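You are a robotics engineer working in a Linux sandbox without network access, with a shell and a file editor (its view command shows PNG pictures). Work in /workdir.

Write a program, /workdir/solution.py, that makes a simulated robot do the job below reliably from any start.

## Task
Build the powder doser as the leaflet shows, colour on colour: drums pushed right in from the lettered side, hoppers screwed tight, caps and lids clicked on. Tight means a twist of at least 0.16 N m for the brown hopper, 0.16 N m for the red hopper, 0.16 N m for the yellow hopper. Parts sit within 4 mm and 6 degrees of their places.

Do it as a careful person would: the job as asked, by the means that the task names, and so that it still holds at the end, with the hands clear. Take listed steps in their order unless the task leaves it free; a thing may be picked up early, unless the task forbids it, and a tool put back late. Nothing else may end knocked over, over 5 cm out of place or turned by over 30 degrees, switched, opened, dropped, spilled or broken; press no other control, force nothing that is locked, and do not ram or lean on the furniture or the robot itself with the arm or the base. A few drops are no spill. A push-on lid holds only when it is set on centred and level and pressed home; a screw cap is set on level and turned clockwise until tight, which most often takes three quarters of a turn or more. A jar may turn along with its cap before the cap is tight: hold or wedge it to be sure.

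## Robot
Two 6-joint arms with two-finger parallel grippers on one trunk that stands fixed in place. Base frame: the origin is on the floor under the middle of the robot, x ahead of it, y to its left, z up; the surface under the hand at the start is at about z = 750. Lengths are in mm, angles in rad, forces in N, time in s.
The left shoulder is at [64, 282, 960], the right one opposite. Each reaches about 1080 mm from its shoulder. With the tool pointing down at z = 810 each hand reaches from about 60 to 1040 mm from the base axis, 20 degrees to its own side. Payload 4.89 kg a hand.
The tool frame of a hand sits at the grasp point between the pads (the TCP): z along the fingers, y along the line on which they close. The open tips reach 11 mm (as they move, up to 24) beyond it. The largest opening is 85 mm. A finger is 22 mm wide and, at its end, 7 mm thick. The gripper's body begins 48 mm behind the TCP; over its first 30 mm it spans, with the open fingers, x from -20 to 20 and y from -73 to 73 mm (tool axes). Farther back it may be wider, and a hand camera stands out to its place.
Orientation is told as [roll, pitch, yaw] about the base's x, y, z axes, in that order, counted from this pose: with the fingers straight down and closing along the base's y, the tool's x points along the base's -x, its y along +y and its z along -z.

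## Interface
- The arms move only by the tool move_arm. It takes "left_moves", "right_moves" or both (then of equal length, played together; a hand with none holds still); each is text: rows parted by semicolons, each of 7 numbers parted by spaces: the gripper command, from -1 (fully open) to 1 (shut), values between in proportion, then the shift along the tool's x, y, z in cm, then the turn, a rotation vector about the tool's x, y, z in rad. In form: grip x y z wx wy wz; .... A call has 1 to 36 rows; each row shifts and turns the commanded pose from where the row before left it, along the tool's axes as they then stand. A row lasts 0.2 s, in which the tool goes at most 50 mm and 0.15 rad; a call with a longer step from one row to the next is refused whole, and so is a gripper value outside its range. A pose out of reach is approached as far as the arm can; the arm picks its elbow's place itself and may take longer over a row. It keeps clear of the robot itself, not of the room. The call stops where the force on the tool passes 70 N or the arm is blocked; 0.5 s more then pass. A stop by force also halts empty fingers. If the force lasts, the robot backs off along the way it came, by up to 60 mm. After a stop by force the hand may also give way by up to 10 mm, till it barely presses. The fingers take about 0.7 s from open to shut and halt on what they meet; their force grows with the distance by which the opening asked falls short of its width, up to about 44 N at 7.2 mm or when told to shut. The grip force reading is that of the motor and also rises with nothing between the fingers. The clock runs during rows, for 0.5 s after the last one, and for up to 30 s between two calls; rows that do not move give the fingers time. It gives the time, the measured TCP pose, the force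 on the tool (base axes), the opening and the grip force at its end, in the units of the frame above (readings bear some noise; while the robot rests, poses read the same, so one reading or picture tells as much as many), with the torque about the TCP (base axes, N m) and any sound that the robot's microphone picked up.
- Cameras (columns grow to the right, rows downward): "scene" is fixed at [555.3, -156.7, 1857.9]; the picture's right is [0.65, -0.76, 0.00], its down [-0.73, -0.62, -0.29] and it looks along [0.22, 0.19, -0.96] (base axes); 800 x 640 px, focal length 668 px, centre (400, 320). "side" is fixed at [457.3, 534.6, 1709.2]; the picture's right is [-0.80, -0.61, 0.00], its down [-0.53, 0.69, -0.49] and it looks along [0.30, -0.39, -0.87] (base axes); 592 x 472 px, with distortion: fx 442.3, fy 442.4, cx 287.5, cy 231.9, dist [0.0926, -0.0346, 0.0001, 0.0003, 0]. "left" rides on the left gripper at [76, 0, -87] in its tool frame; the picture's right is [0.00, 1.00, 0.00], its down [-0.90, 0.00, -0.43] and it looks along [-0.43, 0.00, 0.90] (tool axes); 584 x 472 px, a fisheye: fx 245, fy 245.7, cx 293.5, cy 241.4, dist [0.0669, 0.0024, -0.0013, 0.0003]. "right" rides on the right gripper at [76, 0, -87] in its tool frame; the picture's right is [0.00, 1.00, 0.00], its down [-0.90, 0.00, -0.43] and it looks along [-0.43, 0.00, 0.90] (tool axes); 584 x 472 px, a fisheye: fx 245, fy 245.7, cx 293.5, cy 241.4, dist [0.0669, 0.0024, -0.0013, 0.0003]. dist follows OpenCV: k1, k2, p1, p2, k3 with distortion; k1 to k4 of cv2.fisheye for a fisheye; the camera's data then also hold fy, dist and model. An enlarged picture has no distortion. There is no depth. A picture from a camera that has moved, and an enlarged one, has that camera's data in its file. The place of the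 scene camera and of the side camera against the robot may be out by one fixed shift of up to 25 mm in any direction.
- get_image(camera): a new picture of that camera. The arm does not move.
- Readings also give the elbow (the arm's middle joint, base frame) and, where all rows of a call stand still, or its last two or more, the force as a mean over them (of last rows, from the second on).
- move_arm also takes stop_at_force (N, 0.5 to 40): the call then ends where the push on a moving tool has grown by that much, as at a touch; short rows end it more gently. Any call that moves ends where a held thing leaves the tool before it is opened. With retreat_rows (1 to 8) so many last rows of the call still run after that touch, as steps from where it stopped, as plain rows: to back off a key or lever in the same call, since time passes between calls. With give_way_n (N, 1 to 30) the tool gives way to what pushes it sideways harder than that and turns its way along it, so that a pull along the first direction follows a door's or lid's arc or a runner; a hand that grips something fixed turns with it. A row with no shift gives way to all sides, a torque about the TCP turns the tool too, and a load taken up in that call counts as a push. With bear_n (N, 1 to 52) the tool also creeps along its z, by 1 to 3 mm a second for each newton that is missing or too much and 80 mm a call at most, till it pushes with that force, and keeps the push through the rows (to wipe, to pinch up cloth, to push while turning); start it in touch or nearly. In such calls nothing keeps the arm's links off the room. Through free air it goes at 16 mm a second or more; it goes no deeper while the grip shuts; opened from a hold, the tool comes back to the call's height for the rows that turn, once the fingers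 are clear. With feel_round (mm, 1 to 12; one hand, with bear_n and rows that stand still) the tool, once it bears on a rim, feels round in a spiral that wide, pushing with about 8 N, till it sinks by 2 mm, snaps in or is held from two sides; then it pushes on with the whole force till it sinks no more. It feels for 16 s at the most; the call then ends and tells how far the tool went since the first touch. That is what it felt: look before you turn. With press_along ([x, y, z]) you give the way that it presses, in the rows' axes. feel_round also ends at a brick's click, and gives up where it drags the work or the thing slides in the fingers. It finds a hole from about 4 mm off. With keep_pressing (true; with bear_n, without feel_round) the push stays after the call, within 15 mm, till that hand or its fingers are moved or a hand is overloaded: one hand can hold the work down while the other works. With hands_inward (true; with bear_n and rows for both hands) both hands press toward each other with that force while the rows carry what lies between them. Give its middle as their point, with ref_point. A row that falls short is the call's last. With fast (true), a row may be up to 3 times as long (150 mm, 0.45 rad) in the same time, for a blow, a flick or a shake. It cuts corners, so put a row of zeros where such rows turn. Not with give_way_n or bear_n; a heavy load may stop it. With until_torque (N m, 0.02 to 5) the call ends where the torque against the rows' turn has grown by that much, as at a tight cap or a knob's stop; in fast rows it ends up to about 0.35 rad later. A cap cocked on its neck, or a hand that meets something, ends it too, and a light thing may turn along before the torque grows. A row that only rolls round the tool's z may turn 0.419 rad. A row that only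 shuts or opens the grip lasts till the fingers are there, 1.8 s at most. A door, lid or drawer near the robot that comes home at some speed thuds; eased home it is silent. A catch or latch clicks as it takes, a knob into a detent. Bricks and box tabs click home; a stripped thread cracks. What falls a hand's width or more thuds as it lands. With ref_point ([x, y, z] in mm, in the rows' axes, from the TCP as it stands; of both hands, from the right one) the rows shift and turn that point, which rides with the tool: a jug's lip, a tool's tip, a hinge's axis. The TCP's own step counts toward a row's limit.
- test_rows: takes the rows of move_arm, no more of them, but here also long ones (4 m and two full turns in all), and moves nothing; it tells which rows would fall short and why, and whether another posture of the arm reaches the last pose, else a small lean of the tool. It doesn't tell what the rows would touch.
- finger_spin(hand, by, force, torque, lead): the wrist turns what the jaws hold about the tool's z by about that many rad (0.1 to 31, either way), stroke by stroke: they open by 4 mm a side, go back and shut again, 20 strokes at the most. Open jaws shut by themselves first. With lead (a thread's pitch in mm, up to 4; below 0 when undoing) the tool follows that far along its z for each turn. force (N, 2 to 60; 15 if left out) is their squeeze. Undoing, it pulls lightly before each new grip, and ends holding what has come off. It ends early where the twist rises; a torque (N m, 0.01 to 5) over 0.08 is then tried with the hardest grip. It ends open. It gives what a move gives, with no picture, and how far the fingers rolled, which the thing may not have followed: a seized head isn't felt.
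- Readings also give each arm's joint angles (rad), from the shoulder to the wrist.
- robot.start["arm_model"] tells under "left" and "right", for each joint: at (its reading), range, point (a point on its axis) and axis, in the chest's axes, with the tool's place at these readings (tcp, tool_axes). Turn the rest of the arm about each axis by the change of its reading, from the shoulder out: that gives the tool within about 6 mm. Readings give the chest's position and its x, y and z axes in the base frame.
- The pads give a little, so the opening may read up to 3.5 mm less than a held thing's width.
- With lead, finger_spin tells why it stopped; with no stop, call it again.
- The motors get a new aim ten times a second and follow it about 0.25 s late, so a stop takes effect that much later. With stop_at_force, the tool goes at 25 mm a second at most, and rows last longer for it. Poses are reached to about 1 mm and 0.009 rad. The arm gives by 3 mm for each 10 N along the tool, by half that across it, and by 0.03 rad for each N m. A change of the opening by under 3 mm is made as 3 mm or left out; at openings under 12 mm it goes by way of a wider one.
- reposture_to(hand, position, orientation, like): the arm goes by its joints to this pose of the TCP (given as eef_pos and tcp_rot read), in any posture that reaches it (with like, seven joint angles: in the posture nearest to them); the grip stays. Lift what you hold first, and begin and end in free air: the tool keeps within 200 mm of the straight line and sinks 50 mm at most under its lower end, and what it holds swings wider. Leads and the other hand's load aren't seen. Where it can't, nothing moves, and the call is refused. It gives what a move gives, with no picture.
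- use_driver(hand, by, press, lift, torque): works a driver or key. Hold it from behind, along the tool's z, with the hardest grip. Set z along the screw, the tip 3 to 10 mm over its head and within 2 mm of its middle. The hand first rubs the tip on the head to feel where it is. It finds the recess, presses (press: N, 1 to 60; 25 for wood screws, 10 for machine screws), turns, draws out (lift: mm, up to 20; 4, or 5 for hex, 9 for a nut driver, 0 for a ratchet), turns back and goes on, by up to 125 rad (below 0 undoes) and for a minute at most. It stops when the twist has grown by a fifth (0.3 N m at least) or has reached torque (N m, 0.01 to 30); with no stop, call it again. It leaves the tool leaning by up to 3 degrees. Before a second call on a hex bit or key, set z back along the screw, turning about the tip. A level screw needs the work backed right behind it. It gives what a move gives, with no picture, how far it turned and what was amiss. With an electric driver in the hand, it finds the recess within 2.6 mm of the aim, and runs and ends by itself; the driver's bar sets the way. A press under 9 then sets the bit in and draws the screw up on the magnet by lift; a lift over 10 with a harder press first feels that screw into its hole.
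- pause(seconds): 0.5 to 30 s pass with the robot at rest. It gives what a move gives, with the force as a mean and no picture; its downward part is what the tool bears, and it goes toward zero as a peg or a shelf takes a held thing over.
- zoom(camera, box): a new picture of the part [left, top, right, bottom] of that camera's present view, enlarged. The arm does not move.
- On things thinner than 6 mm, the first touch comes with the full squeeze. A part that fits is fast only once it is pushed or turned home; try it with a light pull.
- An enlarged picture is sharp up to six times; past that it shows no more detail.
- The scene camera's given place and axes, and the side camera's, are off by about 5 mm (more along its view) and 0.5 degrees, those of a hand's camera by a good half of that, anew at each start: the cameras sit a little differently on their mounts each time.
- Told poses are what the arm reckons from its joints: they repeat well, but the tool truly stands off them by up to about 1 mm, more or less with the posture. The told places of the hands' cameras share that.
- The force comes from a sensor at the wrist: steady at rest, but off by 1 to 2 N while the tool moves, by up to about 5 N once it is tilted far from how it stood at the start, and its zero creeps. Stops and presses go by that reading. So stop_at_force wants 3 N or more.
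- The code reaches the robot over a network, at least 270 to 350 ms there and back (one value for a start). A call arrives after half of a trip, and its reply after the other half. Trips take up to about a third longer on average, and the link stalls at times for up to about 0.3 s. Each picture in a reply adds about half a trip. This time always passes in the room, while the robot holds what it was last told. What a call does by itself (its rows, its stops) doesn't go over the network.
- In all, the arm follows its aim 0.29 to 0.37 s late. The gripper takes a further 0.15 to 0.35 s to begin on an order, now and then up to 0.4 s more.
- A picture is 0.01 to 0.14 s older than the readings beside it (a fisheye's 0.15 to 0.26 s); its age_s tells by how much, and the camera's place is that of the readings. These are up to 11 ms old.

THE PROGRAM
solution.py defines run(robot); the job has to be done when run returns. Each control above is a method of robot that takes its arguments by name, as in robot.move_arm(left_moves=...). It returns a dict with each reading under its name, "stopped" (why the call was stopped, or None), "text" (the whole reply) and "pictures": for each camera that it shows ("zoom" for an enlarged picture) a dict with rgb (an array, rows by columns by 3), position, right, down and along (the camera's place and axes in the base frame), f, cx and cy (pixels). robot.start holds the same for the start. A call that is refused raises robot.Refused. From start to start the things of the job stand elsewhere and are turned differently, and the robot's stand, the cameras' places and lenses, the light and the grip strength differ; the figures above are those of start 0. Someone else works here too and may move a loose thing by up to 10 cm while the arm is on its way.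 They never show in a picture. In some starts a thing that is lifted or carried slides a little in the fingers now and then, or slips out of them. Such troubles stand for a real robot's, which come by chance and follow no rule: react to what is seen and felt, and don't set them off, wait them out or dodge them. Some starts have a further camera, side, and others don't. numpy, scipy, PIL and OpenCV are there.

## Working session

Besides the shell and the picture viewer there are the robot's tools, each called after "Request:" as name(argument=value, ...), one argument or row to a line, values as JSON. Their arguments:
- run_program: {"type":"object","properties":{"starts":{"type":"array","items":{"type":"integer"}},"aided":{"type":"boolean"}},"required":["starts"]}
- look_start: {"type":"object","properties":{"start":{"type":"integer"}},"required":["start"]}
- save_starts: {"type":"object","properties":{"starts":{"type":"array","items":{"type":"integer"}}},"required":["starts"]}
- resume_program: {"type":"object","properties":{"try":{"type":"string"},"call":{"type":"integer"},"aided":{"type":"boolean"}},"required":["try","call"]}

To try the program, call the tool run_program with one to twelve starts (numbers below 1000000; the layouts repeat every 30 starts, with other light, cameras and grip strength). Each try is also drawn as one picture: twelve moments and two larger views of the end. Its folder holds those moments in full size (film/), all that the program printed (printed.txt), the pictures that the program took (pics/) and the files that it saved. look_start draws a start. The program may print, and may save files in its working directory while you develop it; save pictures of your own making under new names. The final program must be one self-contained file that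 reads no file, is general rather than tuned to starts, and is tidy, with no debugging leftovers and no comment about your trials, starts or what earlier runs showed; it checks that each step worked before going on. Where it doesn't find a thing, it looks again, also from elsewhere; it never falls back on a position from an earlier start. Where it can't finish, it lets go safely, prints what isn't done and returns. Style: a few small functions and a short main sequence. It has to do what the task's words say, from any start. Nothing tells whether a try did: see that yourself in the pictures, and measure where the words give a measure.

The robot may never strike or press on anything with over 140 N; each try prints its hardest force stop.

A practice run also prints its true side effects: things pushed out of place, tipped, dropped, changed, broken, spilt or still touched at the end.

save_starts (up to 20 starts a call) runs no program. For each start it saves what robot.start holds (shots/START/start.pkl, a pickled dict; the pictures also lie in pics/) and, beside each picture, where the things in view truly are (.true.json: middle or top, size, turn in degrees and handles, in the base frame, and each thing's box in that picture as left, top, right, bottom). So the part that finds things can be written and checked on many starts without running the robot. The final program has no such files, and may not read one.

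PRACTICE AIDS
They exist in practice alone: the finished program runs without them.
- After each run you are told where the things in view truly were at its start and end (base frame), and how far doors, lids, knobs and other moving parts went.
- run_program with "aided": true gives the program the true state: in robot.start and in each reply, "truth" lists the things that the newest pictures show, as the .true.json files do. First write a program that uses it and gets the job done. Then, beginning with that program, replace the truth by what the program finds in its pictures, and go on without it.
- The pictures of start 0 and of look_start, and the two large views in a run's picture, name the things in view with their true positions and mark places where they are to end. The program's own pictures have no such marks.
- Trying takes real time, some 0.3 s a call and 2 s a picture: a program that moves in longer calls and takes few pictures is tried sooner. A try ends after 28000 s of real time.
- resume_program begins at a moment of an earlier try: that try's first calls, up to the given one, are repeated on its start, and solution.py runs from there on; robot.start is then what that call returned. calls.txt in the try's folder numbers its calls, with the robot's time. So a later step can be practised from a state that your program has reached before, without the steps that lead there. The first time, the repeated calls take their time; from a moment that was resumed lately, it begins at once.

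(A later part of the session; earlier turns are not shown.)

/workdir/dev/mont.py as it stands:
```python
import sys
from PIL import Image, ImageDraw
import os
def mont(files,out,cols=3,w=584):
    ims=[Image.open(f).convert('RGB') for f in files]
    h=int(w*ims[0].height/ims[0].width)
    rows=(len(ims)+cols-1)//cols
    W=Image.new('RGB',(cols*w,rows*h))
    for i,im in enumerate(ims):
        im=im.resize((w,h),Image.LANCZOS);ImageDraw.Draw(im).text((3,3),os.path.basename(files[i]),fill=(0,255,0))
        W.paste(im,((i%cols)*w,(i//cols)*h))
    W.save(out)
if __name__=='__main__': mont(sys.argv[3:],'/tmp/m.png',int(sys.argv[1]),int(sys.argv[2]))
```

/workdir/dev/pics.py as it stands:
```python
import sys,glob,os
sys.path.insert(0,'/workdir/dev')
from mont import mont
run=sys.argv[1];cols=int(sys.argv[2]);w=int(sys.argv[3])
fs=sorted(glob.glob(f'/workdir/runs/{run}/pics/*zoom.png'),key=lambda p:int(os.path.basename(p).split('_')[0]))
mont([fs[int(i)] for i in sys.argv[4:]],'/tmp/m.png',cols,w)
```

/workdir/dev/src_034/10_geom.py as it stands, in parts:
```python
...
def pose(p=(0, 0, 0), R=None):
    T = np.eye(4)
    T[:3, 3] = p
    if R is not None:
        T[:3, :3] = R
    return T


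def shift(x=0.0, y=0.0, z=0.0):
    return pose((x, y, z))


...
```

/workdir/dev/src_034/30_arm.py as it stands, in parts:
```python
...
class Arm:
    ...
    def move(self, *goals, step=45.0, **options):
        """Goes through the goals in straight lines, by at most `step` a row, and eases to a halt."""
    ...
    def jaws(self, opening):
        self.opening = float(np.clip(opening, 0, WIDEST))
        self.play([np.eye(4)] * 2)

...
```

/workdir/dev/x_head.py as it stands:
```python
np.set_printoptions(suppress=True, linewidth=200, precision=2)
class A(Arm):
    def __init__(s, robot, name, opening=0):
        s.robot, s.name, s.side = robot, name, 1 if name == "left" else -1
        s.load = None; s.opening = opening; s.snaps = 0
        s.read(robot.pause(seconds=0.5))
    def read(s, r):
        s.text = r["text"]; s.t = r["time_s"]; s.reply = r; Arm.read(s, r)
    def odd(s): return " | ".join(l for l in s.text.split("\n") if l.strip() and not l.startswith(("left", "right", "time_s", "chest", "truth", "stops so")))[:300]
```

View /tmp/m.png

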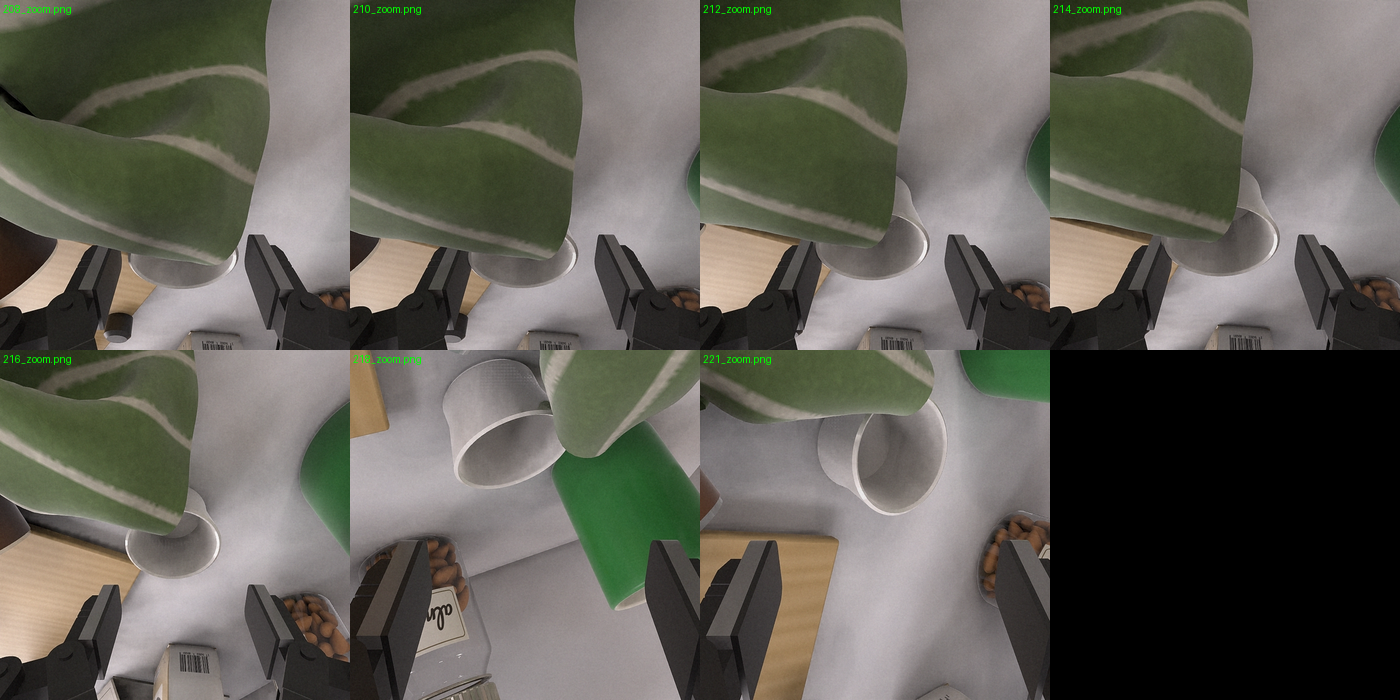

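```bash
cd /workdir; cat > dev/x_nap.py <<'EOF'
def run(robot):
    a = A(robot, "left", 64.4)
    def snap(tag):
        robot.zoom(camera="left", box=[152, 90, 432, 370]); print(tag, a.pose[:3, 3], a.gap, a.force, a.odd())
    start = a.pose
    a.move(shift(z=13) @ start, step=5); a.jaws(0); snap("empty shut")
    a.move(shift(0, -15, 13) @ start, step=5); snap("empty moved")
    a.move(shift(z=13) @ start, step=5); a.jaws(64.4); a.move(start, step=5)
    a.move(start @ shift(y=30), step=3); a.move(start @ shift(y=24.5), step=3); snap("shoved")
    a.jaws(0); snap("shut")
    a.move(shift(-3, -15, 14) @ a.pose, step=5); snap("edged")
    a.move(shift(-10, -20, 20) @ a.pose, step=5); snap("up")
    a.move(shift(-30, -50, 40) @ a.pose, step=10); snap("away")
EOF
cat dev/src/10_geom.py dev/src/30_arm.py dev/x_head.py dev/x_nap.py > solution.py
```

```text
(no output)
```

Request:
resume_program(
  try="034_start4",
  call=169,
)

```text
start 4: the program ran to its end; ended at 394 s after 20 calls; force stops 0; side effects: doser cup red is still touched; picture: runs/038_start4/film.png
truly, at the start (base frame, mm): doser plinth middle [845.0, 50.0, 758.0], turned -90.0 degrees; doser bridge middle [963.0, 52.0, 758.0], turned -89.0 degrees; beech upright middle [955.0, 265.0, 813.0], turned -90.0 degrees; beech upright middle [955.0, -165.0, 813.0], turned -90.0 degrees; portion cup middle [729.0, 182.0, 768.0], turned 24.0 degrees; brown valve housing middle [706.0, 53.0, 779.0], turned 129.0 degrees; dosing drum middle [778.0, 314.0, 772.0], turned -59.0 degrees; portion cup middle [975.0, 531.0, 768.0], turned 83.0 degrees; red valve housing middle [690.0, -129.0, 779.0], turned -124.0 degrees; dosing drum middle [766.0, -151.0, 772.0], turned -146.0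 degrees; portion cup middle [665.0, -317.0, 768.0], turned 91.0 degrees; yellow valve housing middle [748.0, -436.0, 779.0], turned -22.0 degrees; dosing drum middle [755.0, -295.0, 776.0], turned -90.0 degrees; black locking cap middle [981.0, 397.0, 768.0], turned -123.0 degrees; black locking cap middle [1054.0, -240.0, 758.0], turned 125.0 degrees; brown hopper middle [870.0, 517.0, 780.0], turned 135.0 degrees
truly, at the end (base frame, mm): doser plinth middle [810.0, 50.0, 758.0], turned -90.0 degrees; doser bridge middle [917.0, 51.0, 758.0], turned -89.0 degrees; beech upright middle [955.0, 265.0, 813.0], turned -90.0 degrees; beech upright middle [955.0, -165.0, 813.0], turned -90.0 degrees; portion cup middle [810.0, 50.0, 774.0], turned 36.0 degrees; brown valve housing middle [706.0, 53.0, 779.0], turned 129.0 degrees; dosing drum middle [778.0, 314.0, 772.0], turned -59.0 degrees; portion cup middle [974.0, 466.0, 839.0], turned 86.0 degrees; red valve housing middle [690.0, -129.0, 779.0], turned -124.0 degrees; dosing drum middle [766.0, -151.0, 772.0], turned -146.0 degrees; portion cup middle [665.0, -317.0, 768.0], turned 91.0 degrees; yellow valve housing middle [748.0, -436.0, 779.0], turned -22.0 degrees; dosing drum middle [755.0, -295.0, 776.0], turned -90.0 degrees; black locking cap middle [981.0, 397.0, 768.0], turned -123.0 degrees; black locking cap middle [1054.0, -240.0, 758.0], turned 125.0 degrees; brown hopper middle [870.0, 517.0, 780.0], turned 135.0 degrees
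empty shut [973.3 534.3 807.9] 4.1 [ 1.3 -1.3  1.2] 
empty moved [972.6 519.4 808.1] 4.1 [0.7 1.5 2.4] 
shoved [994.8 544.7 794.7] 64.4 [ 1.  -0.6 -0.6] 
shut [996.2 545.1 797.4] 7.1 [ 0.7 -0.5  3.6] 
edged [993.2 529.6 808.6] 6.8 [ 1.7 -0.4 -0.8] 
up [983.6 510.2 829.4] 6.8 [ 1.1 -0.1 -1. ] 
away [953.9 460.6 868.8] 6.8 [ 1.2 -0.2 -1.4]
```

```bash
cd /workdir; python dev/pics.py 038_start4 4 350 -7 -6 -5 -4 -3 -2 -1
```

```text
(no output)
```

View /tmp/m.png

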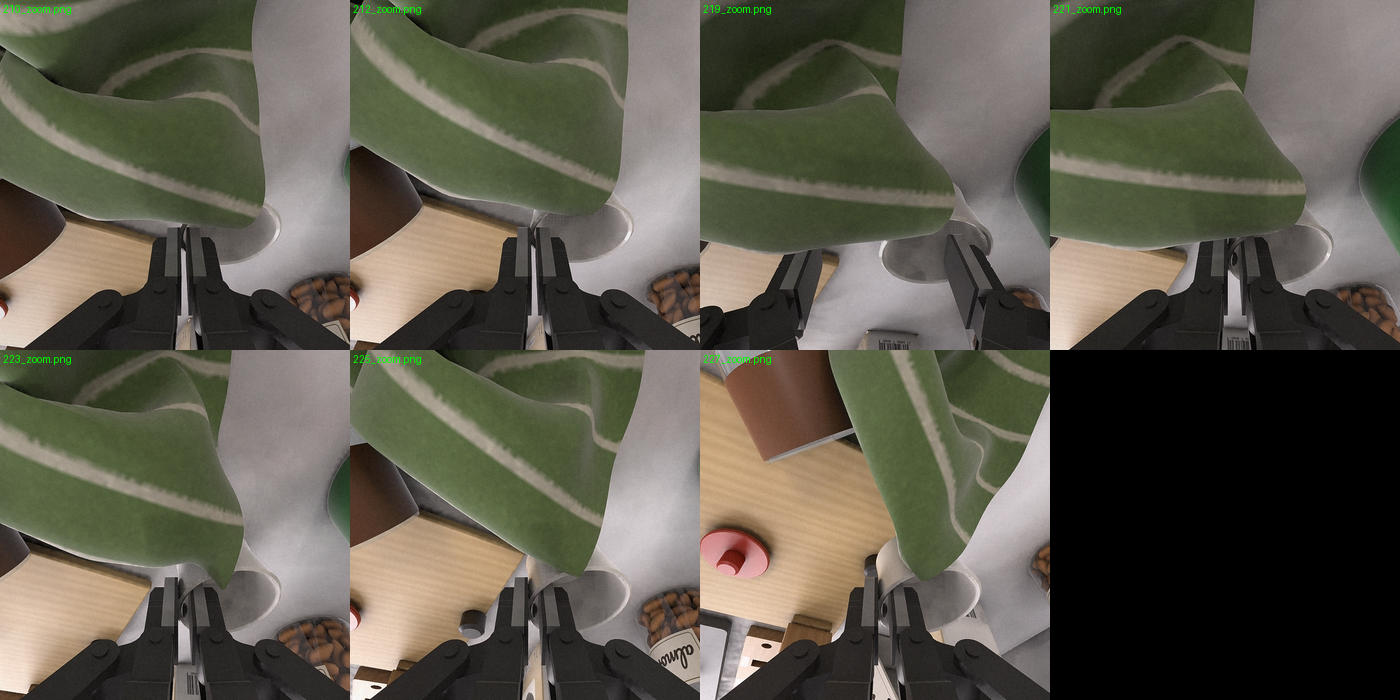

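```bash
cd /workdir; sed -n 14,42p runs/034_start2/log.txt | cut -c1-165; echo; grep -n "red housing" runs/034_start6/log.txt | cut -c1-190 | head -14
```

```text
   159 c90 p42   sight lid yellow 0.60@[ 718 -547  763] 0.23@[1025 -348  787]
   159 c90 p42   sight drum white 0.79@[ 653 -318  762] 0.71@[752 272 775] 0.69@[ 678 -366  762] 0.40@[1043 -134  758] 0.36@[1038 -155  764]
   159 c90 p42   sight cap black 0.46@[899 340 768] 0.46@[ 905 -364  767] 0.33@[827  89 758] 0.30@[ 844 -200  761]
   159 c90 p42 fix [-0.8  0.9 -0.4] [ 0.  -0.1  0.2] [ 0.5  2.6 -1.4] [-0.   0.  -0.3]
   159 c90 p42 STEP draw_near plinth 0 wall 477 cpu 81
   159 c90 p42 DRAG plinth 26.0
   159 c90 p42   cost drag 0.0
   194 c92 p43   refit plinth True r0.74 n608 moved [ 0.2 -0.2 -0.1] 0.2 true-err [-0.4 -1.5 -0.6]
   203 c96 p43   feel drag True short [ 0.2 -0.   6.9] F [-0.1  0.3 -0.5] lean 0.01 
   212 c101 p45   examine plinth r0.11 n2 [824.  -59.  747.9] [-3.8 -1.4  1.6] moved 9.4 true-err [58.8 -8.4 -2.1]
   231 c109 p49   sight plinth slate 0.67@[765 -51 758] 0.43@[ 750 -135  757] 0.39@[780  33 758] 0.34@[773  -6 757]
   244 c113 p51   examine plinth r0.75 n2 [765.1 -50.9 748.9] [ -0.    0.1 -10.1] moved 0.6 true-err [ 0.1 -0.9 -1.1]
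   244 c113 p51 STEP draw_near plinth 0 wall 548 cpu 87
   244 c113 p51 STEP locate bridge 0 wall 548 cpu 87
   253 c117 p53   examine bridge r0.80 n2 [967.8 -54.9 750.1] [-0.1 -0.2 -3.5] moved 0.5 true-err [-0.2 -1.9  0.1]
   253 c117 p53 STEP draw_near bridge 0 wall 557 cpu 88
   253 c117 p53 DRAG bridge 38.72693991432254
   253 c117 p53   cost drag 0.3
   258 c119 p54   refit bridge True r0.86 n711 moved [ 0.2  0.2 -0.3] 0.1 true-err [-0.  -1.8 -0.2]
   266 c122 p54   feel drag False short [ 0.1 -0.5 -0.2] F [-0.5 -0.3  1. ] lean 0.50 
   282 c129 p56   examine bridge r0.78 n2 [930.4 -53.2 749.4] [-0.  -0.2 -3.8] moved 2.8 true-err [ 0.3 -1.2 -0.6]
   282 c129 p56 STEP draw_near bridge 0 wall 584 cpu 89
   282 c129 p56 STEP advance cup 0.0 wall 584 cpu 89
   298 c134 p58   examine cup r0.25 n2 [456.  105.1 781.7] [  89.7   -0.  -104.1] moved 307.8 true-err [-253.4  -42.5    8.8]
   317 c142 p62   sight cup white 0.23@[297 113 800] 0.22@[331 112 799] 0.21@[360 189 808] 0.16@[395 153 771]
   328 c146 p64   examine cup r0.41 n2 [278.4 102.3 817.1] [-93.4  16.3 -91. ] moved 312.5 true-err [-395.7  -49.7   43.1]
   337 c150 p66   examine cup r0.29 n2 [344.3 114.4 824.2] [ 99.5 -11.1 -93.6] moved 33.2 true-err [-365.4  -37.1   48.3]
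   435 c217 p98   sight cup white 0.61@[ 631 -175  768] 0.53@[693 150 773] 0.41@[967 233 777] 0.36@[1058  -88  773] 0.32@[1062   24  771]
   449 c221 p100   examine cup r0.61 n2 [ 631.6 -174.6  749.1] [ 0.4 -0.3 -0.1] moved 1.8 true-err [-0.5 -1.7 -1. ]

188:   730 c341 p120 STEP advance red housing 0.0 wall 1032 cpu 107
189:   751 c349 p124   examine red housing r0.68 n4 [ 691.2 -429.2  773.2] [   0.1    0.7 -150.5] moved 1.0 true-err [ 1.   0.7 -0.8]
191:   758 c351 p125   refit red housing True r0.64 n379 moved [-0.1 -0.1 -0. ] 0.2 true-err [ 0.9  0.7 -0.8]
192:   766 c354 p125   clasp right red housing gap 44.0/43.6 lean 0.01 [ 690.8 -429.6  804.2] F [-0.4 -0.7  0.5]
194:   770 c357 p126   in hand red housing r0.54  slid [-1.4  0.2  0.5] [ 0.  -1.6  0. ] true-err [-0.3  0.5 -1.1]
197:   778 c359 p127   in hand red housing r0.49  slid [-1.6  0.3 -0.2] [0.  0.1 0.1] true-err [ 1.1  1.  -1. ]
199:   782 c361 p128   in hand red housing r0.48  slid [-0.1  0.2  0.6] [ 0.1  0.2 -0.1] true-err [ 1.3  1.  -1.8]
204:   811 c367 p128 STEP advance red housing 0.0 wall 1156 cpu 112
208:   831 c375 p132   examine red housing r0.69 n4 [748.   -7.7 850.3] [-0.2  0.  -0.5] moved 2.0 true-err [ 0.   0.4 -0.7]
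209:   831 c375 p132   seat red housing out/aside/angle [-0.98  0.23  0.92] fast True
284:  1159 c509 p175   refit red housing True r0.78 n311 moved [ 0.7 -0.   0. ] 0.6 true-err [ 0.7  0.3 -0.7]
286:  1165 c512 p176   refit red housing True r0.68 n389 moved [-0.   0.   0.1] 0.1 true-err [ 0.7  0.4 -0.6]
291:  1187 c526 p177   refit red housing True r0.77 n324 moved [ 1.9  0.2 -0. ] 0.1 true-err [ 0.5  0.6 -0.6]
293:  1192 c529 p178   refit red housing True r0.67 n402 moved [-0.  0.  0.] 0.1 true-err [ 0.5  0.6 -0.5]
```

View /workdir/runs/034_start11/film.png

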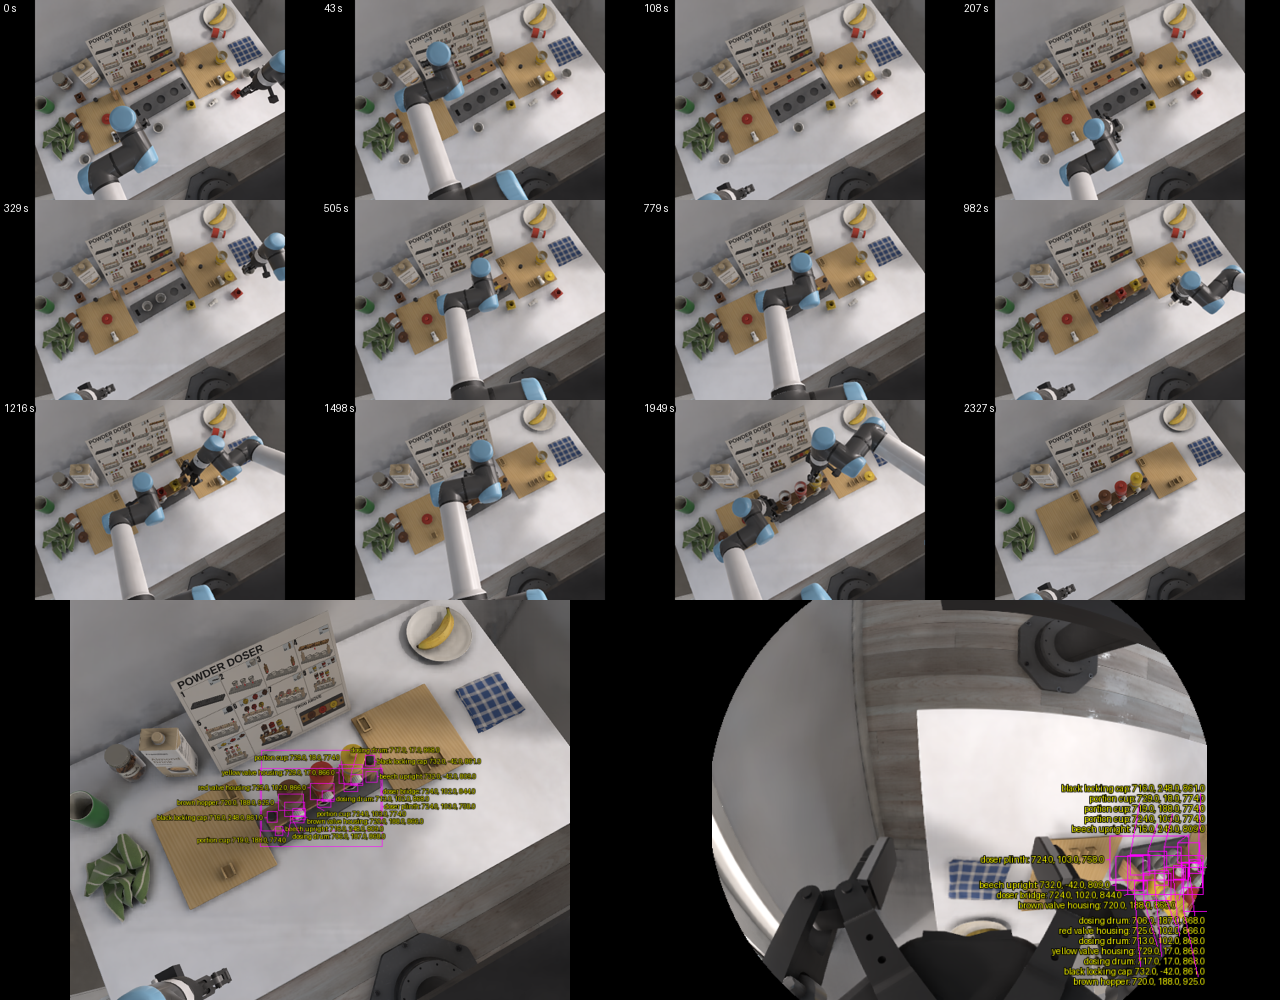

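```bash
cd /workdir; ls; wc -l dev/src/*
```

```text
dev
pics
runs
shots
solution.py
start0
   90 dev/src/10_geom.py
  175 dev/src/20_solids.py
  232 dev/src/25_parts.py
  214 dev/src/30_arm.py
  378 dev/src/40_vision.py
   43 dev/src/45_stereo.py
   74 dev/src/50_map.py
  301 dev/src/55_bench.py
  249 dev/src/60_handling.py
  126 dev/src/65_finish.py
   95 dev/src/70_task.py
   74 dev/src/90_dev.py
 2051 total
```

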